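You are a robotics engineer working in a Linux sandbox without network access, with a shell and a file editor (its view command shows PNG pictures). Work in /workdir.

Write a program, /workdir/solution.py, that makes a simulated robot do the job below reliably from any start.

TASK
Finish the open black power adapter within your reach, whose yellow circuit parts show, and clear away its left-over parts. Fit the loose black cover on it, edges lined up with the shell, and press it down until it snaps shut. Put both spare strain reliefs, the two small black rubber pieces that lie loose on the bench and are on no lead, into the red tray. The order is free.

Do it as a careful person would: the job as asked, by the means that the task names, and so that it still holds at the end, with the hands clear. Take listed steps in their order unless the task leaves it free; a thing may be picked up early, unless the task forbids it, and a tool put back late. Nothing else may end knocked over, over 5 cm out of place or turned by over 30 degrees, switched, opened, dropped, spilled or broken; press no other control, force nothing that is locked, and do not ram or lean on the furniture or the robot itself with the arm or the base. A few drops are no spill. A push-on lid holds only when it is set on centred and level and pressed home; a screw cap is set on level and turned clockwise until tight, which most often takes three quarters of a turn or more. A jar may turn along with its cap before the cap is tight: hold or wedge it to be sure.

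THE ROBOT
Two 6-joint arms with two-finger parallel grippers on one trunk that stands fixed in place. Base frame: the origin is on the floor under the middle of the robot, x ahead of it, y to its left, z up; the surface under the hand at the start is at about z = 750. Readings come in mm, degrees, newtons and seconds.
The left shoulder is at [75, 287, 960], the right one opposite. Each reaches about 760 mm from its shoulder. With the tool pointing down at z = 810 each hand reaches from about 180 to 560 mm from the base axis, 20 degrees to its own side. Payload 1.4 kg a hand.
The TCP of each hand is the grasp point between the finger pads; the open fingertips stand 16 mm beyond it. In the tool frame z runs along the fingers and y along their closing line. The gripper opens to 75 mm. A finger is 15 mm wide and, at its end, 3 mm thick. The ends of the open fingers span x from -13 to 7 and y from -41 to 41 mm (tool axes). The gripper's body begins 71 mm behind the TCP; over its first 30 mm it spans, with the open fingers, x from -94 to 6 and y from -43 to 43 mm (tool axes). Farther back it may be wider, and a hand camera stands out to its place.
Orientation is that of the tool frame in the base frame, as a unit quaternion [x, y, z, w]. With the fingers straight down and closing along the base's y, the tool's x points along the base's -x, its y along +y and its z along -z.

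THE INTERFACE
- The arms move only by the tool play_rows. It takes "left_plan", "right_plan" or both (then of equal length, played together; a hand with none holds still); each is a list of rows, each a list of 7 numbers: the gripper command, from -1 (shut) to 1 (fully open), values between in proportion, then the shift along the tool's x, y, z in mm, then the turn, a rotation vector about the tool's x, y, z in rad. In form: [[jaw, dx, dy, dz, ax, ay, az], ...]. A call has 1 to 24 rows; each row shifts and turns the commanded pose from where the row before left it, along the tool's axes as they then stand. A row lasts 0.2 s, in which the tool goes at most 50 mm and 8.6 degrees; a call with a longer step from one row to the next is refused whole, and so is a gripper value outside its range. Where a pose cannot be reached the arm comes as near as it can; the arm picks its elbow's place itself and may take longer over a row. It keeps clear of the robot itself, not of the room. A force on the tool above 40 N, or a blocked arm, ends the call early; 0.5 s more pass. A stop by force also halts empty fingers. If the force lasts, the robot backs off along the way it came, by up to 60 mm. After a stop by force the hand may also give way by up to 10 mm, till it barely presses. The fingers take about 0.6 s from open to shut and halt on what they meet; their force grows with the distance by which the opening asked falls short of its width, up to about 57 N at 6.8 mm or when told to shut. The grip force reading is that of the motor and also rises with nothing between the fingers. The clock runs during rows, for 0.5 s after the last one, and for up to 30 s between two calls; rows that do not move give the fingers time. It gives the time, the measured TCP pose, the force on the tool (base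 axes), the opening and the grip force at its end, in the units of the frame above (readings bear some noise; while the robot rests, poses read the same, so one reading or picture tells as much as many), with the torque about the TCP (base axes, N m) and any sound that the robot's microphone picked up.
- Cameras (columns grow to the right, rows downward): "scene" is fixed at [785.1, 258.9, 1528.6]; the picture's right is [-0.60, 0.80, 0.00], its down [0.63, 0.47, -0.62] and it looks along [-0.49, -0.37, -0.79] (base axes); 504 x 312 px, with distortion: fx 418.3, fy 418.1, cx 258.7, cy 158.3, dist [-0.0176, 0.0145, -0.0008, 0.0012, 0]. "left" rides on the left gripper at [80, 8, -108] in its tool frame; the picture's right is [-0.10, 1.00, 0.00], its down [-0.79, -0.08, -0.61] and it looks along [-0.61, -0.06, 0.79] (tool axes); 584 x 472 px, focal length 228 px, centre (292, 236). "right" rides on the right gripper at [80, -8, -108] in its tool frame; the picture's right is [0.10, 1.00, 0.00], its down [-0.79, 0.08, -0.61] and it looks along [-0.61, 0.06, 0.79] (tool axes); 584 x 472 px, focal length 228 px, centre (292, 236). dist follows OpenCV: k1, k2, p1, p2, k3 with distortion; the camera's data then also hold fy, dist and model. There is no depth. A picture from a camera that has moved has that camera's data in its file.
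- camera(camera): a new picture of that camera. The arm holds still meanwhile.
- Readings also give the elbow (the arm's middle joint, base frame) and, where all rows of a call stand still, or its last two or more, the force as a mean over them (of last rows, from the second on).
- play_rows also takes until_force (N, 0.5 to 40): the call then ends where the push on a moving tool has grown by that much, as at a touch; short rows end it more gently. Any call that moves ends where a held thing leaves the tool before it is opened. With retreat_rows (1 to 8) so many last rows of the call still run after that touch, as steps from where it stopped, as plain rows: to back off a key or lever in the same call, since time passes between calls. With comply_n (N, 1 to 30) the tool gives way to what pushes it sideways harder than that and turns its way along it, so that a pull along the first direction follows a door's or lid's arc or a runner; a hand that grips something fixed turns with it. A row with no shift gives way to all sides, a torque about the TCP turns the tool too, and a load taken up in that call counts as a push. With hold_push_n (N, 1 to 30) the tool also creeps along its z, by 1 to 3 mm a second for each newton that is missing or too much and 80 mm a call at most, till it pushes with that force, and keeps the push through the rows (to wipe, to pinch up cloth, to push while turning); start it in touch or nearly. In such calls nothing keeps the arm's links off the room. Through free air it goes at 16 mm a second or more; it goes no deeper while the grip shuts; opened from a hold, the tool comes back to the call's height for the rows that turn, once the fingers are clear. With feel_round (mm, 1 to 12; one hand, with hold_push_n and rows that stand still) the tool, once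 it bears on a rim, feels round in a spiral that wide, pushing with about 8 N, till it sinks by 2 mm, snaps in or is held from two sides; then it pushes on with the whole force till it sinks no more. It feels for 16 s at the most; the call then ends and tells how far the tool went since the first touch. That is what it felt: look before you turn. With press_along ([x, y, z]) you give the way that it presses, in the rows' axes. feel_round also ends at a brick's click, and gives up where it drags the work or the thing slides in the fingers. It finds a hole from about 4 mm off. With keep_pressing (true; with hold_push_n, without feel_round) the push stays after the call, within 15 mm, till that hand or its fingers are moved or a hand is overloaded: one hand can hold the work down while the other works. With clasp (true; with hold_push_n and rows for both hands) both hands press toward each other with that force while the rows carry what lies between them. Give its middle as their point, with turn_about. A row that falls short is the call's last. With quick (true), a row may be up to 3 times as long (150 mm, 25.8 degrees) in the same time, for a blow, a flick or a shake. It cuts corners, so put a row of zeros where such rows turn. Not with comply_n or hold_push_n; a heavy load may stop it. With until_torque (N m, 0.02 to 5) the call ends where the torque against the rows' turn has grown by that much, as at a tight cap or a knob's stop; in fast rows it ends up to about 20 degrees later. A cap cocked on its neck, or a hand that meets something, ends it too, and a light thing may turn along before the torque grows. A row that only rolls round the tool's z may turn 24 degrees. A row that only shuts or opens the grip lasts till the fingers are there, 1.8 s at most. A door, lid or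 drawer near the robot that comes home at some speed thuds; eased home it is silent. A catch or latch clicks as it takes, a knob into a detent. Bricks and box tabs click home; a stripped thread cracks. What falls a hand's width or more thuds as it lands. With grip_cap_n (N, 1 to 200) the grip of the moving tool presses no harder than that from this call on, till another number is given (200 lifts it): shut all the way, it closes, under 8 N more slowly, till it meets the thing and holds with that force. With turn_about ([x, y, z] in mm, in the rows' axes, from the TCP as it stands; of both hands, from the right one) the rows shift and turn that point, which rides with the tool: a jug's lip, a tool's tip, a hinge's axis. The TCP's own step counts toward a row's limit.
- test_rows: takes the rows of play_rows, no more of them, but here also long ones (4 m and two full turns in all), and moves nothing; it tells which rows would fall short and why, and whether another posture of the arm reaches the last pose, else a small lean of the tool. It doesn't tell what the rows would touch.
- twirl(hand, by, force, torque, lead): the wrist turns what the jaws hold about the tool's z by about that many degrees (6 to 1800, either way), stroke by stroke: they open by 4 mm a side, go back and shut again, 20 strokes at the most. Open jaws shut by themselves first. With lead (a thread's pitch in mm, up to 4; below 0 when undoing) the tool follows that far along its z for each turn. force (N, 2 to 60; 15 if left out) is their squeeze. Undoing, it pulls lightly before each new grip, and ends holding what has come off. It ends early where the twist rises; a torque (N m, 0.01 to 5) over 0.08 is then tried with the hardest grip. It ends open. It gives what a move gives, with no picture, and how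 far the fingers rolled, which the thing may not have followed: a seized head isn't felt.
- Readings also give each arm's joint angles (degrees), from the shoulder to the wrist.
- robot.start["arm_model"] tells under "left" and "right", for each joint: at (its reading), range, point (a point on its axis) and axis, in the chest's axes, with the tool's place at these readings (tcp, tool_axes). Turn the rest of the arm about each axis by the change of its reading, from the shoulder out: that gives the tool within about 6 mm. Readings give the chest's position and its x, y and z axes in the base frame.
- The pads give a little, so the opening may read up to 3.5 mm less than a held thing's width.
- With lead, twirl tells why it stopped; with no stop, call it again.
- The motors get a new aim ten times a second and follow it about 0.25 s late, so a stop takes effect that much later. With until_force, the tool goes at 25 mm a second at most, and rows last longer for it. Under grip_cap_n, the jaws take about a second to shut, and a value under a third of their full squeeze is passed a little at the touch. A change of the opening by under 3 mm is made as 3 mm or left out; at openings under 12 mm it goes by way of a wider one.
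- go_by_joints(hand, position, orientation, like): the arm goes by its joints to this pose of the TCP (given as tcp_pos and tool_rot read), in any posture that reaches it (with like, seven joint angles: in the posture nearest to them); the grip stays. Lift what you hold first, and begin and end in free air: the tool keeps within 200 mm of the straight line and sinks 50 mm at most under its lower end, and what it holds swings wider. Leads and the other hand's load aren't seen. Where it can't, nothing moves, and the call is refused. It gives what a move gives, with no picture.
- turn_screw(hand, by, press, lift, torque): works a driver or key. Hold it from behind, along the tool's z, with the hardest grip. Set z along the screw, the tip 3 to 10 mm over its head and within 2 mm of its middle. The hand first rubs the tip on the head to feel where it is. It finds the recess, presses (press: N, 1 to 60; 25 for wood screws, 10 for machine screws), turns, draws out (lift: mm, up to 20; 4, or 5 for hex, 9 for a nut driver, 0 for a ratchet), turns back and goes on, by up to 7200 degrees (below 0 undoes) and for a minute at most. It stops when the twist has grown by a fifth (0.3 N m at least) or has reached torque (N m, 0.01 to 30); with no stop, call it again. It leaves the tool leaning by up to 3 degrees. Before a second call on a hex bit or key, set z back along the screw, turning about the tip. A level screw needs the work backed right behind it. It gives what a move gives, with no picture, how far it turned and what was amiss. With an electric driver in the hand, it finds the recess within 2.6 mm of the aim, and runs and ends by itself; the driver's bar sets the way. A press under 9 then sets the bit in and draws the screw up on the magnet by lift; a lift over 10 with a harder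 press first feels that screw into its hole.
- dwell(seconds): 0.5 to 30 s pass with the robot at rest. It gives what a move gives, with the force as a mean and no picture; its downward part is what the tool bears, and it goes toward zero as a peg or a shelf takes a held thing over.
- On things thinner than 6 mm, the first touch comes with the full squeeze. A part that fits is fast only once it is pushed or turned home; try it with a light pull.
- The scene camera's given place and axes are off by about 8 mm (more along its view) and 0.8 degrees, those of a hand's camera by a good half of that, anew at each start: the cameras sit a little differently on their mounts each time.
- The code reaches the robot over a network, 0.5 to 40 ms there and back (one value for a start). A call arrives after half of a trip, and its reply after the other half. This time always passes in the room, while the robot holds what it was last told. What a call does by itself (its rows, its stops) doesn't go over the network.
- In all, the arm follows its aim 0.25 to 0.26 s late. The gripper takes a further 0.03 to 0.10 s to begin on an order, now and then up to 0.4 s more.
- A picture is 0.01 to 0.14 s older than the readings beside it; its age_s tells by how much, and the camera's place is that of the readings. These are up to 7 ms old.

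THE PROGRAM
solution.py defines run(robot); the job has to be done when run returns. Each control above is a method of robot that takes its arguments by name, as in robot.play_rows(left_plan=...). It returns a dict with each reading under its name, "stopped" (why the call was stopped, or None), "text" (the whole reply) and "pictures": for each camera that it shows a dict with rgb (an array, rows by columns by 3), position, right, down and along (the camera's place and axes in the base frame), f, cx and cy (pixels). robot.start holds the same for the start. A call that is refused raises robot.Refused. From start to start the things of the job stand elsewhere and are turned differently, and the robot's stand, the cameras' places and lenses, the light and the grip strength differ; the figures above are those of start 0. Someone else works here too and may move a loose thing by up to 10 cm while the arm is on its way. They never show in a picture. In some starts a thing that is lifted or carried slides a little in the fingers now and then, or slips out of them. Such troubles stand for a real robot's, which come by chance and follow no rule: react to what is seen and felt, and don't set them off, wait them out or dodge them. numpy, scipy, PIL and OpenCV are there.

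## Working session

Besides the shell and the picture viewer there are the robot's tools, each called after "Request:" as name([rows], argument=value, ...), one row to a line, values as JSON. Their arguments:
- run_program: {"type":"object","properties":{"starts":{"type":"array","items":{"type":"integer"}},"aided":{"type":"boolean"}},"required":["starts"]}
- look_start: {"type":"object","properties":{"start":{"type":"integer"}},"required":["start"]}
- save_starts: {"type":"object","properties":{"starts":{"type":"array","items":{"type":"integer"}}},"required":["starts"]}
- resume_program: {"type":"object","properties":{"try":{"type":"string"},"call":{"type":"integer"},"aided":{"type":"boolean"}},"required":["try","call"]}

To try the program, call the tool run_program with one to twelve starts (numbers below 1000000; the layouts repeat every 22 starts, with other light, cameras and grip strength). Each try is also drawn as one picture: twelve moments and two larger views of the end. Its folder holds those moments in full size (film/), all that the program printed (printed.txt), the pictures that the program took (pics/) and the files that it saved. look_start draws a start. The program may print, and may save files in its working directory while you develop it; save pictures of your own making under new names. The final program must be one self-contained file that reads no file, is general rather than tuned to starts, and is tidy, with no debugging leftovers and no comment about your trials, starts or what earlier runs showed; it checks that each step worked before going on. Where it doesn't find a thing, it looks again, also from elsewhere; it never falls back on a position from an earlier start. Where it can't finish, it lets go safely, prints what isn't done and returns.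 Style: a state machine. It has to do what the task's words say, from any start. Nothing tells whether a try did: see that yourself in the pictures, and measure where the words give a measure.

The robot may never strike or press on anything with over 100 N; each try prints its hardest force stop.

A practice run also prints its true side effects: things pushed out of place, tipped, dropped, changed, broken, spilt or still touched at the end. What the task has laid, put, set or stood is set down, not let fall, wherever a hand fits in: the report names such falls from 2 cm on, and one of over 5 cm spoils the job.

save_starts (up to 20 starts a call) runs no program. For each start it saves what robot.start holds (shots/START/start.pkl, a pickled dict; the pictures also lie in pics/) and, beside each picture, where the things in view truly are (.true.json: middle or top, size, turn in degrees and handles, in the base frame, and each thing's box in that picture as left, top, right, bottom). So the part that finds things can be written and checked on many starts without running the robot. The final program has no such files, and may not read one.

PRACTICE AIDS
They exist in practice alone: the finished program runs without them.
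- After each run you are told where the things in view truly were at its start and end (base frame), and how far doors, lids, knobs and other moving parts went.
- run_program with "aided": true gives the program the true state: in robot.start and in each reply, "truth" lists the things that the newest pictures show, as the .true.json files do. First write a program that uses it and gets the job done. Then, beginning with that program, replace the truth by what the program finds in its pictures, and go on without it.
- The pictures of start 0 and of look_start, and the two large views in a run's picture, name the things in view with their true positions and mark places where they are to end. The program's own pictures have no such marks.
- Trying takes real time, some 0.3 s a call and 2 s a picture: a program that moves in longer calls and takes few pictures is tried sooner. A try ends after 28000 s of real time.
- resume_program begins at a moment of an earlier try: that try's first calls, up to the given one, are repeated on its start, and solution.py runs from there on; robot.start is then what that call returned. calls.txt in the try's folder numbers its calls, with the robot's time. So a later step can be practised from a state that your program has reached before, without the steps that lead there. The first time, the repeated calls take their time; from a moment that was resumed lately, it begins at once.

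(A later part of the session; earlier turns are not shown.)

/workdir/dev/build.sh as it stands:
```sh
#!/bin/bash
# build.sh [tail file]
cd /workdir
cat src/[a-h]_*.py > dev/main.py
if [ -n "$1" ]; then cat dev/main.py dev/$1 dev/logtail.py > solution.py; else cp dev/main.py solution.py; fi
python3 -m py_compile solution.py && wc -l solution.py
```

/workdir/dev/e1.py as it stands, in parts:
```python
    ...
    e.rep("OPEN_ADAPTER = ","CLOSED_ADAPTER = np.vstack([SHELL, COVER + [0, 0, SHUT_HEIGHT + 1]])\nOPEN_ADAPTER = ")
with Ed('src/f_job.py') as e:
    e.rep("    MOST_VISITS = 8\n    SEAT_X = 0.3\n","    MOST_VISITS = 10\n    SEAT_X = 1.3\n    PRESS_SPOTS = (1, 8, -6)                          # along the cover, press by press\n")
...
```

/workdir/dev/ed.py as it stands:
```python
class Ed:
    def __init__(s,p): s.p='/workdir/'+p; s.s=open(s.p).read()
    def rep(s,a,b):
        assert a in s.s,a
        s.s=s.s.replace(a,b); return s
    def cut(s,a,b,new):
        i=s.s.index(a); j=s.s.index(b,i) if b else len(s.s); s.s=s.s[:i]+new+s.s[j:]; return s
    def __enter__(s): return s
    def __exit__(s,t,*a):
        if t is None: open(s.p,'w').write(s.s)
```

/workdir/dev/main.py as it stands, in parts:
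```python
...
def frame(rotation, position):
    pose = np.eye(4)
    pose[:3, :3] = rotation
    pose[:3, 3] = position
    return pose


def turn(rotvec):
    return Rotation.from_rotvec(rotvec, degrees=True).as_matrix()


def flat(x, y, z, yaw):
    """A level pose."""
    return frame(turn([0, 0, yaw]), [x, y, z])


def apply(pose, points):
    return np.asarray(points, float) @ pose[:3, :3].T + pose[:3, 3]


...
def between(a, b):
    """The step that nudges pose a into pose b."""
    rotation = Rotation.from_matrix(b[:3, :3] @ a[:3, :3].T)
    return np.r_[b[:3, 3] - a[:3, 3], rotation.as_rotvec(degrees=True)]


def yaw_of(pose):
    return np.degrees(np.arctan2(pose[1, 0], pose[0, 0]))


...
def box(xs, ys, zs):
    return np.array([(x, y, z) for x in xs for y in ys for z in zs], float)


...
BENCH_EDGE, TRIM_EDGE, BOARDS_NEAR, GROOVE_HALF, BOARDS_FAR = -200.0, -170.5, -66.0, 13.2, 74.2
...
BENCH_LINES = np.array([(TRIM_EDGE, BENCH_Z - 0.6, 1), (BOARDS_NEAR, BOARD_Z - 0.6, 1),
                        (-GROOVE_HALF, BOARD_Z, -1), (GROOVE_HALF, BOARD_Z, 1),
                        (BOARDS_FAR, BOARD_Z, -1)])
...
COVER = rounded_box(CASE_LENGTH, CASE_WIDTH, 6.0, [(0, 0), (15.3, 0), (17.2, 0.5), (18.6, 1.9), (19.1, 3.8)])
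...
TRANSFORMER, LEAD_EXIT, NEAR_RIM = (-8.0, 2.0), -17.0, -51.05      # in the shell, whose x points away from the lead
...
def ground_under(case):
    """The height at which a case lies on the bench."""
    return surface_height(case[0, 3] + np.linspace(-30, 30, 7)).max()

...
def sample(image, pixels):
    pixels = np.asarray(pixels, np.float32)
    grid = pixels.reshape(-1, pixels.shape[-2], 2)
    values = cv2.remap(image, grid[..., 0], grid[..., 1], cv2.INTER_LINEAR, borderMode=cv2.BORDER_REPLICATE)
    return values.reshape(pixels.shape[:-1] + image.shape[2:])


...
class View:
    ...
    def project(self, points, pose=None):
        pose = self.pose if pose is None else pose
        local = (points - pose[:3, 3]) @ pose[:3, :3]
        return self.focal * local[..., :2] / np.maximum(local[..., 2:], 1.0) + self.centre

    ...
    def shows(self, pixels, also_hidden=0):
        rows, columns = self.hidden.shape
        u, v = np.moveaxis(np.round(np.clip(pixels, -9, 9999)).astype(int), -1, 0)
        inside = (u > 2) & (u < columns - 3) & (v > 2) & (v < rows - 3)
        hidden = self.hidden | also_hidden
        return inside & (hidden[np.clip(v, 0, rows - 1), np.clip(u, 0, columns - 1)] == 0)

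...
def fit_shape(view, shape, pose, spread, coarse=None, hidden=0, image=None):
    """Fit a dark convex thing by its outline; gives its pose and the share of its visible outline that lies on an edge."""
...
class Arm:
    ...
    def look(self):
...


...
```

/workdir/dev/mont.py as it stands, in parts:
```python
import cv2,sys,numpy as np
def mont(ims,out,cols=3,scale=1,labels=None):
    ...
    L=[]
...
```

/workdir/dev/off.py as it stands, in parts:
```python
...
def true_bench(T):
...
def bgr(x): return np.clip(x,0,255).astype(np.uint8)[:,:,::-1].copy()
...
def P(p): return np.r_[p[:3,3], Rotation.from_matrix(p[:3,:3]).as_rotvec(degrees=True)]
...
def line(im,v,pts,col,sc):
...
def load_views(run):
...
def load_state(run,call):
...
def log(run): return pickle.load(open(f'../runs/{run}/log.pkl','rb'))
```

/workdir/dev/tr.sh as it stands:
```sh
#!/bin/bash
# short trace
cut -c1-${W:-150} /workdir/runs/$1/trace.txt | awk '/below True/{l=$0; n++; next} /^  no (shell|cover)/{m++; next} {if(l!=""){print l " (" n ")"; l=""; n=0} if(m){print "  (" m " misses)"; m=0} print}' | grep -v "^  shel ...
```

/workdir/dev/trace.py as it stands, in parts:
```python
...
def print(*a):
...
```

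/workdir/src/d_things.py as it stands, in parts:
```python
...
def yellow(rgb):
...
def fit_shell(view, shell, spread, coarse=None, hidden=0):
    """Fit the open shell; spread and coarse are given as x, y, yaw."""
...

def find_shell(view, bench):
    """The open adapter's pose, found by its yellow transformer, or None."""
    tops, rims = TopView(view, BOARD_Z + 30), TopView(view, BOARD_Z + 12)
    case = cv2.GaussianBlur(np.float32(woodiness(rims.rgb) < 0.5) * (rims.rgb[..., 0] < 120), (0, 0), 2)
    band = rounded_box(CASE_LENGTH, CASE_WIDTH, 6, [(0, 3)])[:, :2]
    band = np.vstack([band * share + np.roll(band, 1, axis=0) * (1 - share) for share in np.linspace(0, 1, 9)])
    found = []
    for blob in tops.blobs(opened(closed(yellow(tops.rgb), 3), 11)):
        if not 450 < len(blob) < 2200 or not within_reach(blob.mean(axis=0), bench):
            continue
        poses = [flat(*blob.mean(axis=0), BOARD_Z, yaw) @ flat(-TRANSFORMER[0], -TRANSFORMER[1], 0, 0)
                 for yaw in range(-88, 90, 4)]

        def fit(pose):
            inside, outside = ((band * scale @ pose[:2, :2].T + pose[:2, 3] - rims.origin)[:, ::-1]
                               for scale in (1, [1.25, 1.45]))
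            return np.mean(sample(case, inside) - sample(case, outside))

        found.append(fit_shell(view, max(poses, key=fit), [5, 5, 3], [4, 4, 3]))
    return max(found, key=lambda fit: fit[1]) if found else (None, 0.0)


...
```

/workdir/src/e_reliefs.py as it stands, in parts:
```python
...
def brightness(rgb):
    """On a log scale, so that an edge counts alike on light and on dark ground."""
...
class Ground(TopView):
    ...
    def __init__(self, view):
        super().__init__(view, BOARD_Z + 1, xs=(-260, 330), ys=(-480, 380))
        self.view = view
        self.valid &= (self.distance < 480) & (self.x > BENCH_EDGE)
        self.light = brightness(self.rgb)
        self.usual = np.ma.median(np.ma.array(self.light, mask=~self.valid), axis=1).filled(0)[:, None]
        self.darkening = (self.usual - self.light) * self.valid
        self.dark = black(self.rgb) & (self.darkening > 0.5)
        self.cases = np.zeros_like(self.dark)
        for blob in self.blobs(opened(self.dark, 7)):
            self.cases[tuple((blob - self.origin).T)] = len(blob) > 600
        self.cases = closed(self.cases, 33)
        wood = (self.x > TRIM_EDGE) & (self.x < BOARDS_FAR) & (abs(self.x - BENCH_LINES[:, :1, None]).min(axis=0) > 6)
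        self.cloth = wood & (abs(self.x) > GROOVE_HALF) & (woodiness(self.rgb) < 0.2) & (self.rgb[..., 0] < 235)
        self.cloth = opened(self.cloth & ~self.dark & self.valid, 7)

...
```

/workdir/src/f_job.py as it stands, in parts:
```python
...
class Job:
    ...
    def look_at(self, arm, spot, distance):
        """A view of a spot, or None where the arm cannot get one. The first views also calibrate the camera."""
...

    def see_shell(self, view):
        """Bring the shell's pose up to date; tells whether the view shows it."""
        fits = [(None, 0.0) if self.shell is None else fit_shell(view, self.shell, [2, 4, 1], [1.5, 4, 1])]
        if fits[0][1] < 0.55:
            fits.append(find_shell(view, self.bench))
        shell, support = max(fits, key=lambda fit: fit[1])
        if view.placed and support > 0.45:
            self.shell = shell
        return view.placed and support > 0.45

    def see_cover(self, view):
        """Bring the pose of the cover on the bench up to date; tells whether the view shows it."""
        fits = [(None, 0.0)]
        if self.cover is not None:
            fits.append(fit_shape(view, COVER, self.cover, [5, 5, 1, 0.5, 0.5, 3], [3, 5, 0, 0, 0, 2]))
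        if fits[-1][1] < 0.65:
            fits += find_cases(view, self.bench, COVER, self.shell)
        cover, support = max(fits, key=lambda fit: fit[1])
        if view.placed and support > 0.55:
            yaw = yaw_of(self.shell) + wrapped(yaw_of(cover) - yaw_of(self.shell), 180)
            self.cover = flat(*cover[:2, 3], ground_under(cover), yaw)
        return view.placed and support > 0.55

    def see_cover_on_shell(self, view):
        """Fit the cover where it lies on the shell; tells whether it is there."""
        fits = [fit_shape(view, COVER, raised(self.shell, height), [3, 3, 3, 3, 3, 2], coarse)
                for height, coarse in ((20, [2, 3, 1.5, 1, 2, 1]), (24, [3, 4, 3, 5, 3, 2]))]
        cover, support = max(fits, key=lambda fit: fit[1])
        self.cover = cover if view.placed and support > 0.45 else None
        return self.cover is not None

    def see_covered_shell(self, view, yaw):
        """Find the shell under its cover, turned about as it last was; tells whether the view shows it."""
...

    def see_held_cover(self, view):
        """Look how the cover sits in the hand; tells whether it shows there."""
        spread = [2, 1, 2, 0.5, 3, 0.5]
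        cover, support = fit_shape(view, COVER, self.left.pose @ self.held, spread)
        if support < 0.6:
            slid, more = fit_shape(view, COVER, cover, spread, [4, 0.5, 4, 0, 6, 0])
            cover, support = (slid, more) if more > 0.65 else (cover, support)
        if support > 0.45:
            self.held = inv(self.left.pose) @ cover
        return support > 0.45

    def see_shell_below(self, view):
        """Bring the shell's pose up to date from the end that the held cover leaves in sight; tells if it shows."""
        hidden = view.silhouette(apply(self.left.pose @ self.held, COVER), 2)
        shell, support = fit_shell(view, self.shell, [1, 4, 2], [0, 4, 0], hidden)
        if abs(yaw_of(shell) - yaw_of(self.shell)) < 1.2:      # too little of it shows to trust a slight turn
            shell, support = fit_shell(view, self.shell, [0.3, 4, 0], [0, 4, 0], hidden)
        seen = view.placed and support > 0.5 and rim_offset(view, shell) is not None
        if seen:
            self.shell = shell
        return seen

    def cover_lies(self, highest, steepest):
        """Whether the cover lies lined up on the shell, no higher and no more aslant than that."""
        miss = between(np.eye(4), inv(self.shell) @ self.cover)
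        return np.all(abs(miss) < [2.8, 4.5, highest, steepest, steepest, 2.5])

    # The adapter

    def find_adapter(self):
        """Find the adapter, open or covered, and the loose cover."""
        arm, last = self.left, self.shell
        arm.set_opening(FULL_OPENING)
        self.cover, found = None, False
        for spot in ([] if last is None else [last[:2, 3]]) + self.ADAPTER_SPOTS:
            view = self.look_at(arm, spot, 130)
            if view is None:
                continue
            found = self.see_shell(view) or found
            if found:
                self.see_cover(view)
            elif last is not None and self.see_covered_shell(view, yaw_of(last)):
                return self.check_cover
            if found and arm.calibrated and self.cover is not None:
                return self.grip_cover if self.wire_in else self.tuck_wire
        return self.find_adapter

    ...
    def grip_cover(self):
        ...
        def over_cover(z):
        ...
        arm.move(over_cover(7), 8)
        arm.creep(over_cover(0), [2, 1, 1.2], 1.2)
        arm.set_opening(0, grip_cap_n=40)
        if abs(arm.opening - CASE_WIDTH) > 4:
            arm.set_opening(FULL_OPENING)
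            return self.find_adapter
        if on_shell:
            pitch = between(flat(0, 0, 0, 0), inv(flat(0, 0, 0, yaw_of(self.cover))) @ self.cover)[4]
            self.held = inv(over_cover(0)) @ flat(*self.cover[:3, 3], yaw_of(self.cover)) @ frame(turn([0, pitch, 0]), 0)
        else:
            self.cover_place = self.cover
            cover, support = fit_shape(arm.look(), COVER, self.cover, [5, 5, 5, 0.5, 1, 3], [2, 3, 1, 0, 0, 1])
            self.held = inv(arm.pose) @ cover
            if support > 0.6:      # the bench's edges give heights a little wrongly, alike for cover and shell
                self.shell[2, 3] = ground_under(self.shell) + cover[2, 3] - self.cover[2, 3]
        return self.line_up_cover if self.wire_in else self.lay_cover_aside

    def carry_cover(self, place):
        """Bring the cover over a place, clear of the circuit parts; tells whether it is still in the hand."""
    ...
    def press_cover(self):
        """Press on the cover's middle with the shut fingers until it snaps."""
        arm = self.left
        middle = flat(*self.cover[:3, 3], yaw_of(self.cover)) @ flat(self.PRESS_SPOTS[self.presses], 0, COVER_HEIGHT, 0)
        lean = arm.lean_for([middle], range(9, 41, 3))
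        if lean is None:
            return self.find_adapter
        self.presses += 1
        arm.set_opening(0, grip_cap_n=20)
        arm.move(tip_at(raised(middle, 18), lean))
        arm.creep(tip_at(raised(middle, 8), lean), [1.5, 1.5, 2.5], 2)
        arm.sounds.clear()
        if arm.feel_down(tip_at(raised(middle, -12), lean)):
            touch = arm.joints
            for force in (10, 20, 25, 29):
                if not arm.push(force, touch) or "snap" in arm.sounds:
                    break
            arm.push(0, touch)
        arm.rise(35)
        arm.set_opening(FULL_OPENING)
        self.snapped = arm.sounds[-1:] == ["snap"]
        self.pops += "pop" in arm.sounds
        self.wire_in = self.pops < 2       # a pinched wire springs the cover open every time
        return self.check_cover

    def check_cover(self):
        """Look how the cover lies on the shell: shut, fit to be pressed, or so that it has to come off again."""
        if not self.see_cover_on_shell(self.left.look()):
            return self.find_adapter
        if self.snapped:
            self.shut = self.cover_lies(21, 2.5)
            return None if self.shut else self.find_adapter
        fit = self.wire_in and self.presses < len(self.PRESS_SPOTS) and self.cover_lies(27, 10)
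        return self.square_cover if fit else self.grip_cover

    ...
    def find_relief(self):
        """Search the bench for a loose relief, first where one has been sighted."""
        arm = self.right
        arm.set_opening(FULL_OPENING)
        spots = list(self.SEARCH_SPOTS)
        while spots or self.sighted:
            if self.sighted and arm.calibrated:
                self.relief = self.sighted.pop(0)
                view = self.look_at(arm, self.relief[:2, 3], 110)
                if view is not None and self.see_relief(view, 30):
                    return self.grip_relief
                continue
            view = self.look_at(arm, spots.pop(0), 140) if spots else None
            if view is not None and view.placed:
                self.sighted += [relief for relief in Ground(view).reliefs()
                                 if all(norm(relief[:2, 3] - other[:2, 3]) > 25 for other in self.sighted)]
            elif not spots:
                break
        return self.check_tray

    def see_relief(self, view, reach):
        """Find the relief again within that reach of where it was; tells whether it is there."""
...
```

```bash
cd /workdir/dev && python3 - <<'E'
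from ed import Ed
with Ed('src/e_reliefs.py') as e:
    e.rep("""        self.light = brightness(self.rgb)
""","""        # The bright trim mirrors the room, so its shades tell nothing.
        self.light = np.minimum(brightness(self.rgb), np.where(self.x < TRIM_EDGE + 2, 4.7, 9).astype(np.float32))
""")
with Ed('src/d_things.py') as e:
    e.rep('''def find_shell(view, bench):''','''def lies_open(view, shell):
    """Whether the yellow transformer shows in the shell."""
    top = box(TRANSFORMER[0] + np.arange(-9, 10), TRANSFORMER[1] + np.arange(-9, 10), [30])
    pixels = view.project(apply(shell, top))
    return np.mean(yellow(sample(view.rgb, pixels) * view.gain) & view.shows(pixels)) > 0.25


def find_shell(view, bench):''')
with Ed('src/f_job.py') as e:
    e.cut("    def see_shell(self, view):","    def see_cover(self",'''    def see_shell(self, view):
        """Bring the open shell's pose up to date; tells whether the view shows it."""
        fits = [(None, 0.0) if self.shell is None else fit_shell(view, self.shell, [2, 4, 1], [1.5, 4, 1])]
        if fits[0][1] < 0.55:
            fits.append(find_shell(view, self.bench))
        shell, support = max(fits, key=lambda fit: fit[1])
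        seen = view.placed and support > 0.45 and lies_open(view, shell)
        if seen:
            self.shell = shell
        return seen

''')
    e.rep("""        self.cover = cover if view.placed and support > 0.45 else None
""","""        self.cover = cover if view.placed and support > 0.45 else None
        if self.cover is not None and self.cover_lies(20.5, 2.5, 8):      # that low, the lip keeps it in line
            self.shell = flat(*cover[:2, 3], self.shell[2, 3], yaw_of(cover))
""")
    e.cut("    def see_held_cover(self, view):","    def see_shell_below",'''    def see_held_cover(self, view):
        """Look whether the cover has slid in the hand; tells whether it shows there."""
        cover = self.left.pose @ self.held
        support = fit_shape(view, COVER, cover, np.full(6, 0.01))[1]
        slid, more = max((fit_shape(view, COVER, cover, [2, 1, 2, 0.5, 3, 0.5], coarse)
                          for coarse in (None, [4, 0.5, 4, 0, 6, 0])), key=lambda fit: fit[1])
        if more > support + 0.25:
            self.held = inv(self.left.pose) @ slid
        return max(support, more) > 0.45

''')
    e.cut("    def cover_lies(self","    # The adapter",'''    def cover_lies(self, highest, steepest, farthest=4.5):
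        """Whether the cover lies on the shell no higher, no more aslant and no farther off its middle than that."""
        miss = between(np.eye(4), inv(self.shell) @ self.cover)
        return np.all(abs(miss) < [farthest, farthest, highest, steepest, steepest, 3])

''')
    e.rep("""            elif last is not None and self.see_covered_shell(view, yaw_of(last)):""","""            elif last is not None and (self.see_cover_on_shell(view) or self.see_covered_shell(view, yaw_of(last))):""")
    e.rep("""            self.held = inv(over_cover(0)) @ flat(*self.cover[:3, 3], yaw_of(self.cover)) @ frame(turn([0, pitch, 0]), 0)
        else:
            self.cover_place = self.cover
            cover, support = fit_shape(arm.look(), COVER, self.cover, [5, 5, 5, 0.5, 1, 3], [2, 3, 1, 0, 0, 1])
            self.held = inv(arm.pose) @ cover
            if support > 0.6:      # the bench's edges give heights a little wrongly, alike for cover and shell
                self.shell[2, 3] = ground_under(self.shell) + cover[2, 3] - self.cover[2, 3]
        return self.line_up_cover if self.wire_in else self.lay_cover_aside
""","""            self.held = inv(over_cover(0)) @ flat(*self.cover[:3, 3], yaw_of(self.cover)) @ frame(turn([0, pitch, 0]), 0)
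            self.wire_in = False
            return self.lay_cover_aside
        self.cover_place = self.cover
        cover, support = fit_shape(arm.look(), COVER, self.cover, [5, 5, 5, 0.5, 1, 3], [2, 3, 1, 0, 0, 1])
        self.held = inv(arm.pose) @ cover
        if support > 0.6:      # the bench's edges give heights a little wrongly, alike for cover and shell
            self.shell[2, 3] = ground_under(self.shell) + cover[2, 3] - self.cover[2, 3]
        return self.line_up_cover
""")
    e.rep("""        self.wire_in = self.pops < 2       # a pinched wire springs the cover open every time
""","")
    e.rep("""        fit = self.wire_in and self.presses < len(self.PRESS_SPOTS) and self.cover_lies(27, 10)
""","""        # A pinched wire springs the cover open again every time.
        fit = self.pops < 2 and self.presses < len(self.PRESS_SPOTS) and self.cover_lies(27, 10)
""")
    e.cut("        if self.snapped:\n","        # A pinched","""        self.shut = self.snapped and self.cover_lies(21, 2.5)
        if self.snapped:
            return None if self.shut else self.find_adapter
""")
E
./build.sh trace.py; cat > t56.py <<'E'
from off import *
for run in sys.argv[1:]:
    o=[]
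    for v in load_views(run):
        if v.side=='left' and getattr(v,'shell',None) is not None and v.opening>70:
            top = box(TRANSFORMER[0] + np.arange(-9, 10), TRANSFORMER[1] + np.arange(-9, 10), [30]); px=v.project(apply(v.shell,top))
            o.append('%d:%.2f'%(v.call,np.mean(yellow(sample(v.rgb,px)*v.gain)&v.shows(px))))
    print(run,' '.join(o[:22]))
E
python3 t56.py 053_start44 053_start53 043_start2 043_start7 048_start0 048_start9 041_start1; python3 t53.py 053_start44 513 525 -177,-71,754
```

```text
1651 solution.py
053_start44 7:1.00 9:1.00 11:0.72 15:1.00 17:1.00 22:1.00 31:1.00 33:1.00 37:1.00 313:1.00 391:0.00 409:0.00 438:0.00
053_start53 7:1.00 9:1.00 11:0.44 15:1.00 17:1.00 24:0.92 36:0.65 38:0.62 42:0.97 174:0.00 199:0.00 238:0.00 242:0.00 244:0.00 246:0.00 248:0.00 250:0.00 253:0.00 255:0.00 257:0.00 260:0.00 263:0.00
043_start2 9:1.00 11:1.00 13:1.00 17:1.00 19:1.00 24:1.00 38:1.00 40:1.00 44:1.00 95:0.00 100:0.00 102:0.00
043_start7 13:1.00 17:1.00 19:1.00 24:1.00 32:0.99 37:0.99 41:1.00 110:0.00 115:0.00 117:0.00 215:0.00 220:0.00 222:0.00 321:0.00 323:0.00 447:0.00 449:0.00 566:0.00 571:0.00 573:0.00 608:0.02 610:0.06
048_start0 7:1.00 9:1.00 11:0.90 15:1.00 17:1.00 22:1.00 30:1.00 32:1.00 36:1.00 152:0.00 157:0.00 159:0.00 416:1.00 489:0.00 494:0.00 496:0.00 542:1.00 639:0.00 644:0.00 646:0.00 732:1.00 821:0.00
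048_start9 7:1.00 9:1.00 11:0.37 15:1.00 17:1.00 26:1.00 43:0.91 45:0.90 49:1.00 54:1.00 56:1.00 60:1.00 68:0.99 72:0.90 76:1.00 170:0.00 175:0.00 177:0.00 239:1.00 311:0.00 316:0.00 318:0.00
041_start1 13:1.00 17:1.00 19:1.00 26:0.97 35:0.89 48:0.66 52:1.00 297:1.00 439:0.99 515:1.00
513 [133.6 -94.1 887.7 -82.8 139.4  13.9] specks []
516 [ -52.7 -133.2  901.2  119.1 -134.2    1.4] specks [array([-171.4,  -70.3,  754. ])]
    [-176.3  -71.   754.    -0.    -0.  -176.8] c51 s0.81 [30.1 27.8 28.8] True odd 0.00 lead False
518 [-168.3  -84.7  862.1 -133.1  112.3    7.6] specks [array([-172.4,  -70.5,  754. ])]
    [-177.2  -70.1  754.    -0.    -0.  -177.8] c48 s0.85 [41.6 41.1 43.3] True odd 0.00 lead False
520 [ -67.9  -37.5  891.4 -113.5  122.6   17.2] specks [array([-171.5,  -68. ,  754. ])]
    [-176.4  -68.3  754.    -0.    -0.  -175.2] c45 s0.75 [38.  36.1 34.9] True odd 0.00 lead False
522 [-168.9  -84.4  865.9 -132.2  114.     8.3] specks [array([-172.4,  -70.5,  754. ])]
    [-177.3  -70.7  754.    -0.    -0.  -175.4] c49 s0.92 [41.3 39.5 43.2] True odd 0.00 lead False
524 [ -70.  -257.9  901.7  116.7 -136.5   -2.8] specks []
```

```bash
cd /workdir/dev && python3 - <<'E'
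from ed import Ed
with Ed('src/d_things.py') as e:
    e.rep("view.shows(pixels)) > 0.25","view.shows(pixels)) > 0.15")
with Ed('src/f_job.py') as e:
    e.rep("""                view = self.look_at(arm, self.relief[:2, 3], 110)
                if view is not None and self.see_relief(view, 30):
                    return self.grip_relief
""","""                for aside, distance in ((0, 110), (45, 125)):
                    view = self.look_at(arm, self.relief[:2, 3] + [-aside * np.sign(self.relief[0, 3]), 0], distance)
                    if view is not None and self.see_relief(view, 30):
                        return self.grip_relief
""")
E
./build.sh trace.py
```

```text
1652 solution.py
```

Request:
run_program(starts=[45,46,47,48,49,50], aided=true)

```text
start 45: the program ran to its end; ended at 755 s after 852 calls; force stops 0; side effects: none; picture: runs/054_start45/film.png
truly, at the start (base frame, mm): closed power adapter middle [524.0, -22.0, 772.0], turned -133.0 degrees; spare strain relief middle [417.0, -7.0, 754.0], turned -98.0 degrees; red reject tray middle [634.0, -153.0, 775.0], turned 42.0 degrees; spare strain relief middle [453.0, -84.0, 760.0], turned 22.0 degrees; white rag middle [256.0, -166.0, 762.0], its own corners [[341.0, -146.0, 760.0], [287.0, -172.0, 753.0], [226.0, -262.0, 758.0], [174.0, -76.0, 742.0]], 49% lying open; output lead middle [455.0, 64.0, 756.0]; strain relief middle [471.0, 6.0, 773.0], turned -133.0 degrees; coiled lead middle [506.0, 144.0, 755.0], turned 47.0 degrees; white rag middle [401.0, -399.0, 764.0], its own corners [[482.0, -363.0, 755.0], [422.0, -388.0, 751.0], [301.0, -458.0, 753.0], [400.0, -277.0, 751.0]], 40% lying open; plug lead middle [531.0, 190.0, 752.0]; adapter cover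 middle [594.0, 43.0, 765.0], turned -135.0 degrees; barrel plug middle [583.0, 224.0, 755.0], turned -135.0 degrees
truly, at the end (base frame, mm): closed power adapter middle [521.0, -19.0, 772.0], turned -134.0 degrees; spare strain relief middle [626.0, -167.0, 758.0], turned -80.0 degrees; red reject tray middle [645.0, -151.0, 775.0], turned 42.0 degrees; spare strain relief middle [606.0, -158.0, 758.0], turned 108.0 degrees; white rag middle [401.0, -399.0, 764.0], its own corners [[482.0, -363.0, 755.0], [422.0, -388.0, 751.0], [301.0, -458.0, 753.0], [400.0, -277.0, 751.0]], 40% lying open; white rag middle [256.0, -166.0, 762.0], its own corners [[341.0, -146.0, 760.0], [287.0, -172.0, 753.0], [226.0, -262.0, 758.0], [174.0, -76.0, 742.0]], 49% lying open; plug lead middle [531.0, 190.0, 752.0]; coiled lead middle [506.0, 144.0, 755.0], turned 47.0 degrees; barrel plug middle [583.0, 224.0, 755.0], turned -135.0 degrees; output lead middle [453.0, 66.0, 757.0]; desk fan middle [484.0, 613.0, 879.0], turned 130.0 degrees; desk fan vanes middle [523.0, 646.0, 932.0], turned to -0.0 degrees (shut 0.0, open 180.0); strain relief middle [468.0, 10.0, 774.0], turned -134.0 degrees; adapter cover middle [524.0, -22.0, 785.0], turned -134.0 degrees; blue parts bin middle [538.0, -608.0, 1285.0], turned -135.0 degrees; aluminium profile middle [743.0, -276.0, 770.0], turned -133.0 degrees
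truly, parts that move: desk fan vanes turns from 0 (shut) to 180 (open) degrees: -0 at the start, -0 to -0 on the way, -0 at the end; desk fan speed dial turns from 0 (shut) to 120 (open) degrees: 0 at the start, 0 to 0 on the way, 0 at the end
Not done: the adapter's cover is not snapped shut.
calls 853 pictures 84

start 46: the program ran to its end; ended at 326 s after 316 calls; force stops 0; side effects: none; picture: runs/054_start46/film.png
truly, at the start (base frame, mm): closed power adapter middle [489.0, 14.0, 772.0], turned -133.0 degrees; spare strain relief middle [350.0, 16.0, 754.0], turned -160.0 degrees; red reject tray middle [666.0, -82.0, 775.0], turned -133.0 degrees; spare strain relief middle [465.0, -124.0, 760.0], turned -41.0 degrees; white rag middle [220.0, -131.0, 762.0], its own corners [[306.0, -111.0, 760.0], [252.0, -137.0, 753.0], [191.0, -226.0, 758.0], [138.0, -41.0, 742.0]], 49% lying open; white rag middle [366.0, -364.0, 764.0], its own corners [[446.0, -328.0, 755.0], [387.0, -353.0, 751.0], [265.0, -423.0, 753.0], [365.0, -242.0, 751.0]], 40% lying open; desk fan vanes middle [488.0, 681.0, 932.0], turned to -0.0 degrees (shut 0.0, open 180.0); desk fan middle [449.0, 649.0, 879.0], turned 130.0 degrees; strain relief middle [435.0, 41.0, 773.0], turned -133.0 degrees; output lead middle [420.0, 99.0, 756.0]; desk fan cord middle [260.0, 735.0, 727.0]; plug lead middle [496.0, 226.0, 752.0]; barrel plug middle [547.0, 260.0, 755.0], turned -135.0 degrees; coiled lead middle [471.0, 180.0, 755.0], turned 47.0 degrees; adapter cover middle [559.0, 78.0, 765.0], turned -135.0 degrees
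truly, at the end (base frame, mm): closed power adapter middle [489.0, 14.0, 772.0], turned -133.0 degrees; spare strain relief middle [658.0, -99.0, 758.0], turned 109.0 degrees; red reject tray middle [673.0, -80.0, 775.0], turned -133.0 degrees; spare strain relief middle [630.0, -95.0, 758.0], turned -71.0 degrees; white rag middle [366.0, -364.0, 764.0], its own corners [[446.0, -328.0, 755.0], [387.0, -353.0, 751.0], [265.0, -423.0, 753.0], [365.0, -242.0, 751.0]], 40% lying open; plug lead middle [496.0, 226.0, 752.0]; coiled lead middle [471.0, 180.0, 755.0], turned 47.0 degrees; barrel plug middle [547.0, 260.0, 755.0], turned -135.0 degrees; white rag middle [220.0, -131.0, 762.0], its own corners [[306.0, -111.0, 760.0], [252.0, -137.0, 753.0], [191.0, -226.0, 758.0], [138.0, -41.0, 742.0]], 49% lying open; output lead middle [420.0, 99.0, 756.0]; strain relief middle [436.0, 41.0, 773.0], turned -132.0 degrees; desk fan middle [449.0, 649.0, 879.0], turned 130.0 degrees; adapter cover middle [489.0, 14.0, 784.0], turned -133.0 degrees; aluminium profile middle [707.0, -240.0, 770.0], turned -133.0 degrees
truly, parts that move: desk fan vanes turns from 0 (shut) to 180 (open) degrees: -0 at the start, -0 to -0 on the way, -0 at the end; desk fan speed dial turns from 0 (shut) to 120 (open) degrees: 0 at the start, 0 to 0 on the way, 0 at the end
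calls 317 pictures 35

start 47: the program ran to its end; ended at 289 s after 280 calls; force stops 0; side effects: none; picture: runs/054_start47/film.png
truly, at the start (base frame, mm): closed power adapter middle [489.0, 13.0, 772.0], turned -133.0 degrees; spare strain relief middle [321.0, -55.0, 754.0], turned -36.0 degrees; red reject tray middle [559.0, -168.0, 775.0], turned -123.0 degrees; spare strain relief middle [404.0, -131.0, 760.0], turned -51.0 degrees; white rag middle [220.0, -131.0, 762.0], its own corners [[306.0, -111.0, 760.0], [252.0, -137.0, 753.0], [191.0, -226.0, 758.0], [138.0, -41.0, 742.0]], 49% lying open; white rag middle [366.0, -364.0, 764.0], its own corners [[446.0, -328.0, 755.0], [386.0, -353.0, 751.0], [265.0, -423.0, 753.0], [365.0, -242.0, 751.0]], 40% lying open; desk fan vanes middle [488.0, 681.0, 932.0], turned to -0.0 degrees (shut 0.0, open 180.0); desk fan middle [449.0, 648.0, 879.0], turned 130.0 degrees; strain relief middle [435.0, 41.0, 773.0], turned -133.0 degrees; plug lead middle [496.0, 225.0, 752.0]; barrel plug middle [547.0, 259.0, 755.0], turned -135.0 degrees; coiled lead middle [471.0, 180.0, 755.0], turned 47.0 degrees; desk fan cord middle [260.0, 735.0, 727.0]; output lead middle [420.0, 99.0, 756.0]
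truly, at the end (base frame, mm): closed power adapter middle [489.0, 13.0, 772.0], turned -133.0 degrees; spare strain relief middle [545.0, -194.0, 758.0], turned -79.0 degrees; red reject tray middle [559.0, -168.0, 775.0], turned -123.0 degrees; spare strain relief middle [547.0, -160.0, 758.0], turned -75.0 degrees; white rag middle [366.0, -364.0, 764.0], its own corners [[446.0, -328.0, 755.0], [386.0, -353.0, 751.0], [265.0, -423.0, 753.0], [365.0, -242.0, 751.0]], 40% lying open; plug lead middle [496.0, 225.0, 752.0]; coiled lead middle [471.0, 180.0, 755.0], turned 47.0 degrees; barrel plug middle [547.0, 259.0, 755.0], turned -135.0 degrees; white rag middle [220.0, -131.0, 762.0], its own corners [[306.0, -111.0, 760.0], [252.0, -137.0, 753.0], [191.0, -226.0, 758.0], [138.0, -41.0, 742.0]], 49% lying open; output lead middle [420.0, 99.0, 756.0]; strain relief middle [436.0, 41.0, 773.0], turned -133.0 degrees; adapter cover middle [489.0, 13.0, 784.0], turned -133.0 degrees; aluminium profile middle [707.0, -240.0, 770.0], turned -133.0 degrees
truly, parts that move: desk fan vanes turns from 0 (shut) to 180 (open) degrees: -0 at the start, -0 to -0 on the way, -0 at the end; desk fan speed dial turns from 0 (shut) to 120 (open) degrees: 0 at the start, 0 to 0 on the way, 0 at the end
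calls 281 pictures 34

start 48: the program ran to its end; ended at 290 s after 282 calls; force stops 0; side effects: none; picture: runs/054_start48/film.png
truly, at the start (base frame, mm): closed power adapter middle [453.0, 49.0, 772.0], turned -133.0 degrees; spare strain relief middle [330.0, 165.0, 754.0], turned 59.0 degrees; red reject tray middle [560.0, -93.0, 775.0], turned -128.0 degrees; spare strain relief middle [371.0, 11.0, 760.0], turned -83.0 degrees; white rag middle [185.0, -96.0, 762.0], its own corners [[270.0, -76.0, 760.0], [216.0, -102.0, 753.0], [156.0, -191.0, 758.0], [103.0, -5.0, 742.0]], 49% lying open; output lead middle [384.0, 134.0, 756.0]; strain relief middle [400.0, 77.0, 773.0], turned -133.0 degrees; coiled lead middle [436.0, 215.0, 755.0], turned 47.0 degrees; plug lead middle [460.0, 261.0, 752.0]; white rag middle [330.0, -329.0, 764.0], its own corners [[411.0, -293.0, 755.0], [351.0, -317.0, 751.0], [230.0, -387.0, 753.0], [329.0, -207.0, 751.0]], 40% lying open; adapter cover middle [523.0, 113.0, 765.0], turned -135.0 degrees; barrel plug middle [512.0, 295.0, 755.0], turned -135.0 degrees
truly, at the end (base frame, mm): closed power adapter middle [452.0, 49.0, 772.0], turned -133.0 degrees; spare strain relief middle [553.0, -88.0, 758.0], turned 8.0 degrees; red reject tray middle [560.0, -93.0, 775.0], turned -128.0 degrees; spare strain relief middle [541.0, -120.0, 758.0], turned -69.0 degrees; white rag middle [330.0, -329.0, 764.0], its own corners [[411.0, -293.0, 755.0], [351.0, -317.0, 751.0], [230.0, -387.0, 753.0], [329.0, -207.0, 751.0]], 40% lying open; plug lead middle [460.0, 261.0, 752.0]; coiled lead middle [436.0, 215.0, 755.0], turned 47.0 degrees; output lead middle [384.0, 134.0, 756.0];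 strain relief middle [399.0, 77.0, 773.0], turned -133.0 degrees; adapter cover middle [452.0, 49.0, 784.0], turned -133.0 degrees; white rag middle [185.0, -96.0, 762.0], its own corners [[270.0, -76.0, 760.0], [216.0, -102.0, 753.0], [156.0, -191.0, 758.0], [103.0, -5.0, 742.0]], 49% lying open; aluminium profile middle [672.0, -205.0, 770.0], turned -133.0 degrees
truly, parts that move: desk fan vanes turns from 0 (shut) to 180 (open) degrees: -0 at the start, -0 to -0 on the way, -0 at the end
calls 283 pictures 38

start 49: the program ran to its end; ended at 500 s after 329 calls; force stops 0; side effects: none; picture: runs/054_start49/film.png
truly, at the start (base frame, mm): closed power adapter middle [489.0, 14.0, 772.0], turned -133.0 degrees; spare strain relief middle [335.0, 89.0, 754.0], turned 6.0 degrees; red reject tray middle [539.0, -195.0, 775.0], turned -143.0 degrees; spare strain relief middle [477.0, -96.0, 760.0], turned -51.0 degrees; white rag middle [220.0, -131.0, 762.0], its own corners [[306.0, -111.0, 760.0], [252.0, -137.0, 753.0], [191.0, -226.0, 758.0], [138.0, -41.0, 742.0]], 49% lying open; output lead middle [420.0, 99.0, 756.0]; strain relief middle [435.0, 41.0, 773.0], turned -133.0 degrees; coiled lead middle [471.0, 180.0, 755.0], turned 47.0 degrees; plug lead middle [496.0, 226.0, 752.0]; white rag middle [366.0, -364.0, 764.0], its own corners [[446.0, -328.0, 755.0], [387.0, -353.0, 751.0], [265.0, -423.0, 753.0], [365.0, -242.0, 751.0]], 40% lying open; adapter cover middle [559.0, 78.0, 765.0], turned -135.0 degrees; barrel plug middle [547.0, 260.0, 755.0], turned -135.0 degrees
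truly, at the end (base frame, mm): closed power adapter middle [489.0, 14.0, 772.0], turned -133.0 degrees; spare strain relief middle [481.0, -211.0, 758.0], turned 14.0 degrees; red reject tray middle [539.0, -196.0, 775.0], turned -143.0 degrees; spare strain relief middle [516.0, -215.0, 758.0], turned -78.0 degrees; white rag middle [366.0, -364.0, 764.0], its own corners [[446.0, -328.0, 755.0], [387.0, -353.0, 751.0], [265.0, -423.0, 753.0], [365.0, -242.0, 751.0]], 40% lying open; plug lead middle [496.0, 226.0, 752.0]; coiled lead middle [471.0, 180.0, 755.0], turned 47.0 degrees; barrel plug middle [547.0, 260.0, 755.0], turned -135.0 degrees; white rag middle [220.0, -131.0, 762.0], its own corners [[306.0, -111.0, 760.0], [252.0, -137.0, 753.0], [191.0, -226.0, 758.0], [138.0, -41.0, 742.0]], 49% lying open; output lead middle [420.0, 99.0, 756.0]; strain relief middle [435.0, 41.0, 773.0], turned -133.0 degrees; output wire middle [446.0, 24.0, 773.0]; adapter cover middle [559.0, 78.0, 765.0], turned -135.0 degrees; aluminium profile middle [707.0, -240.0, 770.0], turned -133.0 degrees
truly, parts that move: desk fan vanes turns from 0 (shut) to 180 (open) degrees: -0 at the start, -0 to -0 on the way, -0 at the end; desk fan speed dial turns from 0 (shut) to 120 (open) degrees: 0 at the start, 0 to 0 on the way, 0 at the end
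Not done: the adapter's cover is not snapped shut.
calls 330 pictures 111

start 50: the program ran to its end; ended at 248 s after 259 calls; force stops 0; side effects: none; picture: runs/054_start50/film.png
truly, at the start (base frame, mm): closed power adapter middle [489.0, 84.0, 772.0], turned -133.0 degrees; spare strain relief middle [359.0, 197.0, 754.0], turned 35.0 degrees; red reject tray middle [586.0, -67.0, 775.0], turned -144.0 degrees; spare strain relief middle [452.0, -46.0, 760.0], turned -60.0 degrees; white rag middle [220.0, -60.0, 762.0], its own corners [[306.0, -40.0, 760.0], [252.0, -66.0, 753.0], [191.0, -156.0, 758.0], [138.0, 30.0, 742.0]], 49% lying open; output lead middle [419.0, 170.0, 756.0]; strain relief middle [435.0, 112.0, 773.0], turned -133.0 degrees; white rag middle [366.0, -293.0, 764.0], its own corners [[446.0, -257.0, 755.0], [387.0, -282.0, 751.0], [265.0, -352.0, 753.0], [365.0, -171.0, 751.0]], 40% lying open; coiled lead middle [471.0, 250.0, 755.0], turned 47.0 degrees; plug lead middle [496.0, 296.0, 752.0]; adapter cover middle [559.0, 149.0, 765.0], turned -135.0 degrees; barrel plug middle [547.0, 330.0, 755.0], turned -135.0 degrees
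truly, at the end (base frame, mm): closed power adapter middle [489.0, 84.0, 772.0], turned -133.0 degrees; red reject tray middle [589.0, -67.0, 775.0], turned -144.0 degrees; spare strain relief middle [569.0, -84.0, 758.0], turned -67.0 degrees; white rag middle [366.0, -293.0, 764.0], its own corners [[446.0, -257.0, 755.0], [387.0, -282.0, 751.0], [265.0, -352.0, 753.0], [365.0, -171.0, 751.0]], 40% lying open; coiled lead middle [471.0, 250.0, 755.0], turned 47.0 degrees; plug lead middle [496.0, 296.0, 752.0]; output lead middle [420.0, 169.0, 756.0]; barrel plug middle [547.0, 330.0, 755.0], turned -135.0 degrees; strain relief middle [435.0, 112.0, 773.0], turned -133.0 degrees; adapter cover middle [489.0, 84.0, 784.0], turned -133.0 degrees; white rag middle [220.0, -60.0, 762.0], its own corners [[306.0, -40.0, 760.0], [252.0, -66.0, 753.0], [191.0, -156.0, 758.0], [138.0, 30.0, 742.0]], 49% lying open; blue parts bin middle [502.0, -502.0, 1285.0], turned -135.0 degrees; aluminium profile middle [707.0, -170.0, 770.0], turned -133.0 degrees; desk fan middle [449.0, 719.0, 879.0], turned 130.0 degrees
truly, parts that move: desk fan vanes turns from 0 (shut) to 180 (open) degrees: -0 at the start, -0 to -0 on the way, -0 at the end
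calls 260 pictures 30
```

```bash
cd /workdir; for s in 45 49 50; do echo "--- $s"; W=140 dev/tr.sh 054_start$s 110; done
```

```text
--- 45
== find_adapter #4
  (2 misses)
== tuck_wire #11
== grip_cover #38
  grip 57.5
== line_up_cover #64
  #87 below True rel [ 1.6  0.2 38.4  0.2 -0.5  0.2] shell (-16.3 -54.6 756.0 y2.0) (2)
== seat_cover #87
  creep failed [-0.5  0.5 -0.  -0.1  0.6 -0.1] F-0.1
  #128 below False rel [ 1.5 -0.5 26.6  0.1 -0.6  0. ] shell (-16.3 -54.6 756.0 y2.0)
== line_up_cover #128
  #158 below True rel [ 1.3 -0.2 39.3  0.  -0.4 -0.1] shell (-17.0 -52.9 756.0 y2.0) (2)
== seat_cover #158
  #171 below False rel [ 0.7 -0.3 26.4 -0.   0.4 -0. ] shell (-17.0 -52.9 756.0 y2.0)
== line_up_cover #171
  #174 below True rel [-1.3  0.4 42.7  0.1  0.5  0.2] shell (-17.1 -53.0 756.0 y2.0) (1)
  #186 below False rel [ 1.6  0.1 39.5  0.1 -0.5 -0. ] shell (-17.1 -53.0 756.0 y2.0)
== lay_cover_aside #186
  feel True tip z 760.6
== find_adapter #198
== grip_cover #202
  grip 57.5
== line_up_cover #238
  #241 below False rel [-3.3  0.8 38.7  0.2  0.6  0.1] shell (-17.8 -53.6 757.3 y1.8)
== lay_cover_aside #241
  feel True tip z 759.4
== find_adapter #254
== grip_cover #258
  grip 57.5
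== line_up_cover #299
  #302 below False rel [-2.9  0.7 39.8  0.2  0.5 -0.1] shell (-18.8 -53.5 757.3 y1.9)
== lay_cover_aside #302
  feel True tip z 760.7
== find_adapter #314
== grip_cover #318
  grip 57.5
== line_up_cover #332
  #340 below True rel [ 2.2  1.  39.9  0.1 -0.2  0.1] shell (-18.8 -55.8 757.3 y1.8) (2)
  #349 below False rel [ 0.6  0.3 37.6  0.1 -0.   0. ] shell (-18.8 -55.8 757.3 y1.8)
== lay_cover_aside #349
  feel True tip z 765.6
== find_adapter #360
== grip_cover #364
  grip 57.5
== line_up_cover #388
  #391 below False rel [-3.6 -0.6 40.8 -0.   0.3 -0.1] shell (-18.9 -54.2 757.3 y2.0)
== lay_cover_aside #391
  feel True tip z 760.4
== find_adapter #407
== grip_cover #411
  grip 57.5
== line_up_cover #426
  #467 below True rel [ 1.6  0.3 39.6  0.2 -0.5  0.4] shell (-18.7 -55.6 757.3 y2.0) (2)
== seat_cover #467
  #503 below False rel [ 1.3  0.3 26.4  0.1 -0.2 -0.1] shell (-18.7 -55.6 757.3 y2.0)
== line_up_cover #503
  #521 below True rel [ 1.8 -0.7 39.3  0.1 -0.4 -0.1] shell (-19.8 -53.7 757.3 y2.0) (2)
  #527 below False rel [ 1.8  0.  39.1  0.1 -0.4 -0.1] shell (-19.8 -53.7 757.3 y2.0)
== lay_cover_aside #527
  feel True tip z 761.5
== find_adapter #539
== grip_cover #543
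  grip 57.5
== line_up_cover #562
  #575 below True rel [ 2.  -0.  40.3  0.2 -0.4 -0. ] shell (-19.8 -55.2 757.3 y1.5) (2)
== seat_cover #575
  #604 below False rel [ 0.7  0.2 26.6  0.1 -0.2  0. ] shell (-19.8 -55.2 757.3 y1.5)
== line_up_cover #604
  #644 below True rel [ 0.8  0.1 38.4  0.3 -0.3  0.1] shell (-21.5 -55.6 757.3 y1.5) (5)
== seat_cover #644
  #655 below False rel [ 1.   0.3 26.3  0.2 -0.1 -0.2] shell (-21.5 -55.6 757.3 y1.5)
== line_up_cover #655
  #689 below True rel [ 1.4  0.2 37.8 -0.1 -0.1  0.1] shell (-22.1 -53.1 757.3 y1.5) (3)
== seat_cover #689
  #706 below False rel [ 0.7 -0.1 26.4  0.1  0.  -0. ] shell (-22.1 -53.1 757.3 y1.5)
  feel True tip z 782.4
== check_tray #718
  tray (153.3 -53.8 750.0 y86.2) has []
== find_relief #722
  relief True (-102.4 -119.9 754.0 y-139.0)
== grip_relief #729
  plan lean 15 open 26 skew -180
  refit (-102.7 -119.6 754.0 y-143.9) c45 s0.84
  refit (-102.7 -119.6 754.0 y-141.8) c44 s0.88
  feel True tip z 750.6
  grip 9.2
== place_relief #765
  tray (152.9 -62.8 750.0 y86.2) has []
  tray (150.0 -62.1 750.0 y84.3) has []
  feel True tip z 752.9
== check_tray #787
  tray (158.9 -56.5 750.0 y85.2) has [[-24, -1]]
== find_relief #791
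  relief True (-21.6 -147.9 760.0 y-29.7)
== grip_relief #794
  plan lean 0 open 26 skew 0
  refit (-22.4 -146.6 760.0 y-23.4) c44 s1.00
  refit (-22.2 -146.7 760.0 y-21.7) c42 s0.94
  feel True tip z 757.8
  grip 8.4
== place_relief #825
  tray (157.4 -58.1 750.0 y86.7) has [[-24, -1]]
  tray (157.2 -57.4 750.0 y86.5) has [[-25, -1]]
  feel True tip z 756.8
== check_tray #846
  tray (160.2 -53.7 750.0 y86.6) has [[-22, -2], [-36, 20]]
Not done: the adapter's cover is not snapped shut.
calls 853 pictures 84
--- 49
== find_adapter #4
  unplaced #7
  (1 misses)
  unplaced #9
  (1 misses)
  unplaced #11
  (1 misses)
  unplaced #13
  (1 misses)
  unplaced #15
  (1 misses)
  unplaced #17
  (1 misses)
  unplaced #19
  (1 misses)
  unplaced #21
  (1 misses)
== find_adapter #21
  unplaced #24
  (1 misses)
  unplaced #26
  (1 misses)
  unplaced #28
  (1 misses)
  unplaced #30
  (1 misses)
  unplaced #32
  (1 misses)
  unplaced #34
  (1 misses)
  unplaced #36
  (1 misses)
  unplaced #38
  (1 misses)
== find_adapter #38
  unplaced #41
  (1 misses)
  unplaced #43
  (1 misses)
  unplaced #45
  (1 misses)
  unplaced #47
  (1 misses)
  unplaced #49
  (1 misses)
  unplaced #51
  (1 misses)
  unplaced #53
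  (1 misses)
  unplaced #55
  (1 misses)
== find_adapter #55
  unplaced #58
  (1 misses)
  unplaced #60
  (1 misses)
  unplaced #62
  (1 misses)
  unplaced #64
  (1 misses)
  unplaced #66
  (1 misses)
  unplaced #68
  (1 misses)
  unplaced #70
  (1 misses)
  unplaced #72
  (1 misses)
== find_adapter #72
  unplaced #75
  (1 misses)
  unplaced #77
  (1 misses)
  unplaced #79
  (1 misses)
  unplaced #81
  (1 misses)
  unplaced #83
  (1 misses)
  unplaced #85
  (1 misses)
  unplaced #87
  (1 misses)
  unplaced #89
  (1 misses)
== find_adapter #89
  unplaced #92
  (1 misses)
  unplaced #94
  (1 misses)
  unplaced #96
  (1 misses)
  unplaced #98
  (1 misses)
  unplaced #100
  (1 misses)
  unplaced #102
  (1 misses)
  unplaced #104
  (1 misses)
  unplaced #106
  (1 misses)
== find_adapter #106
  unplaced #109
  (1 misses)
  unplaced #111
  (1 misses)
  unplaced #113
  (1 misses)
  unplaced #115
--- 50
== find_adapter #4
  (1 misses)
   #8 play_rows: the right forearm leant on something, up to 4 N
== tuck_wire #11
== grip_cover #37
  grip 57.4
== line_up_cover #57
  #75 below True rel [ 1.2  0.1 38.8  0.4 -0.3  0.3] shell (-17.1 105.1 757.1 y2.2) (2)
== seat_cover #75
  #129 below True rel [ 1.2  0.  26.4  0.2 -0.4 -0.1] shell (-17.1 106.3 757.1 y2.2) (4)
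== check_cover #131
  #132 on shell [ 0.   0.  19.   0.   0.1 -0. ] truth [-0.   0.  19.5] yaw 0 tilt 0 | adapter [489.0, 84.0] -133 0
== square_cover #132
  grip 57.8
  #156 on shell [-0.   0.  18.6  0.   0.  -0. ] truth [-0.   0.  19.5] yaw 0 tilt 0 | adapter [488.0, 84.0] -133 0
== press_cover #156
  feel True tip z 792.4
   #186 play_rows: heard: snap
   #187 play_rows: the right forearm leant on something, up to 6 N
   #188 play_rows: the right forearm leant on something, up to 4 N
   #189 play_rows: the right forearm leant on something, up to 4 N
== check_cover #189
  #190 on shell [-0.   0.  17.2 -0.1 -1.1 -0. ] truth [-0.   0.  18.5] yaw 0 tilt 0 | adapter [489.0, 84.0] -133 0
   #192 play_rows: the right forearm leant on something, up to 4 N
== check_tray #193
   #196 play_rows: the right forearm leant on something, up to 4 N
  tray (157.9 80.1 750.0 y81.5) has []
== find_relief #197
  relief True (49.5 -9.0 760.0 y-105.1)
== grip_relief #204
  plan lean 9 open 21 skew -180
  refit (49.6 -8.9 760.0 y-105.8) c56 s0.82
  refit (49.6 -8.1 760.0 y-104.7) c58 s0.86
  feel True tip z 758.2
  grip 8.8
== place_relief #233
  tray (161.8 74.5 750.0 y80.1) has []
  tray (161.0 73.9 750.0 y80.6) has []
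  feel True tip z 756.2
== check_tray #253
  tray (160.7 74.7 750.0 y81.3) has [[-23, -3], [-86, 51]]
   #259 play_rows: the right forearm leant on something, up to 4 N
calls 260 pictures 30
```

```bash
cd /workdir/dev; cat > t57.py <<'E'
from off import *
run=sys.argv[1]; lo,hi=int(sys.argv[2]),int(sys.argv[3])
W=[v for v in load_views(run) if lo<=v.call<=hi][:6]; ims=[]
for v in W:
    im=bgr(v.rgb)
    for x,z,_ in BENCH_LINES: line(im,v,box([x],np.arange(-500,500,8),[z]),(255,0,255),1)
    im[v.hidden>0]//=2
    ims.append(im); print(v.call,v.placed,P(v.tool))
mont(ims,'../view/m.png',3,0.9,[str(v.call) for v in W])
E
python3 t57.py 054_start49 5 20; python3 - <<'E'
from off import *
J,A=load_state('054_start49',4); print(P(J['bench']),[ (a.error,a.placed) for a in A])
print(P(true_bench(log('054_start49')[0][2]['truth'])))
E
```

```text
7 False [-118.    -2.4  885.6  -19.2  175.     0.2]
9 False [-82.7 102.1 876.7 -33.7 157.4   5.9]
11 False [-65.6 -71.4 882.4  -3.8 168.    0.4]
13 False [-52.3  33.5 879.4 -20.8 162.3   3.3]
15 False [-72.9 179.8 869.1 -41.  147.1  10.3]
17 False [ -55.  -154.7  878.3   10.7  163.9   -1.5]
[489.3   0.    0.    0.    0.  -45. ] [(array([0., 0., 0., 0., 0., 0.]), False), (array([-13.1,   0. ,  -3.8,   4.1,  -2.7,   3. ]), True)]
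[497.9   0.    0.    0.    0.  -45. ]
```

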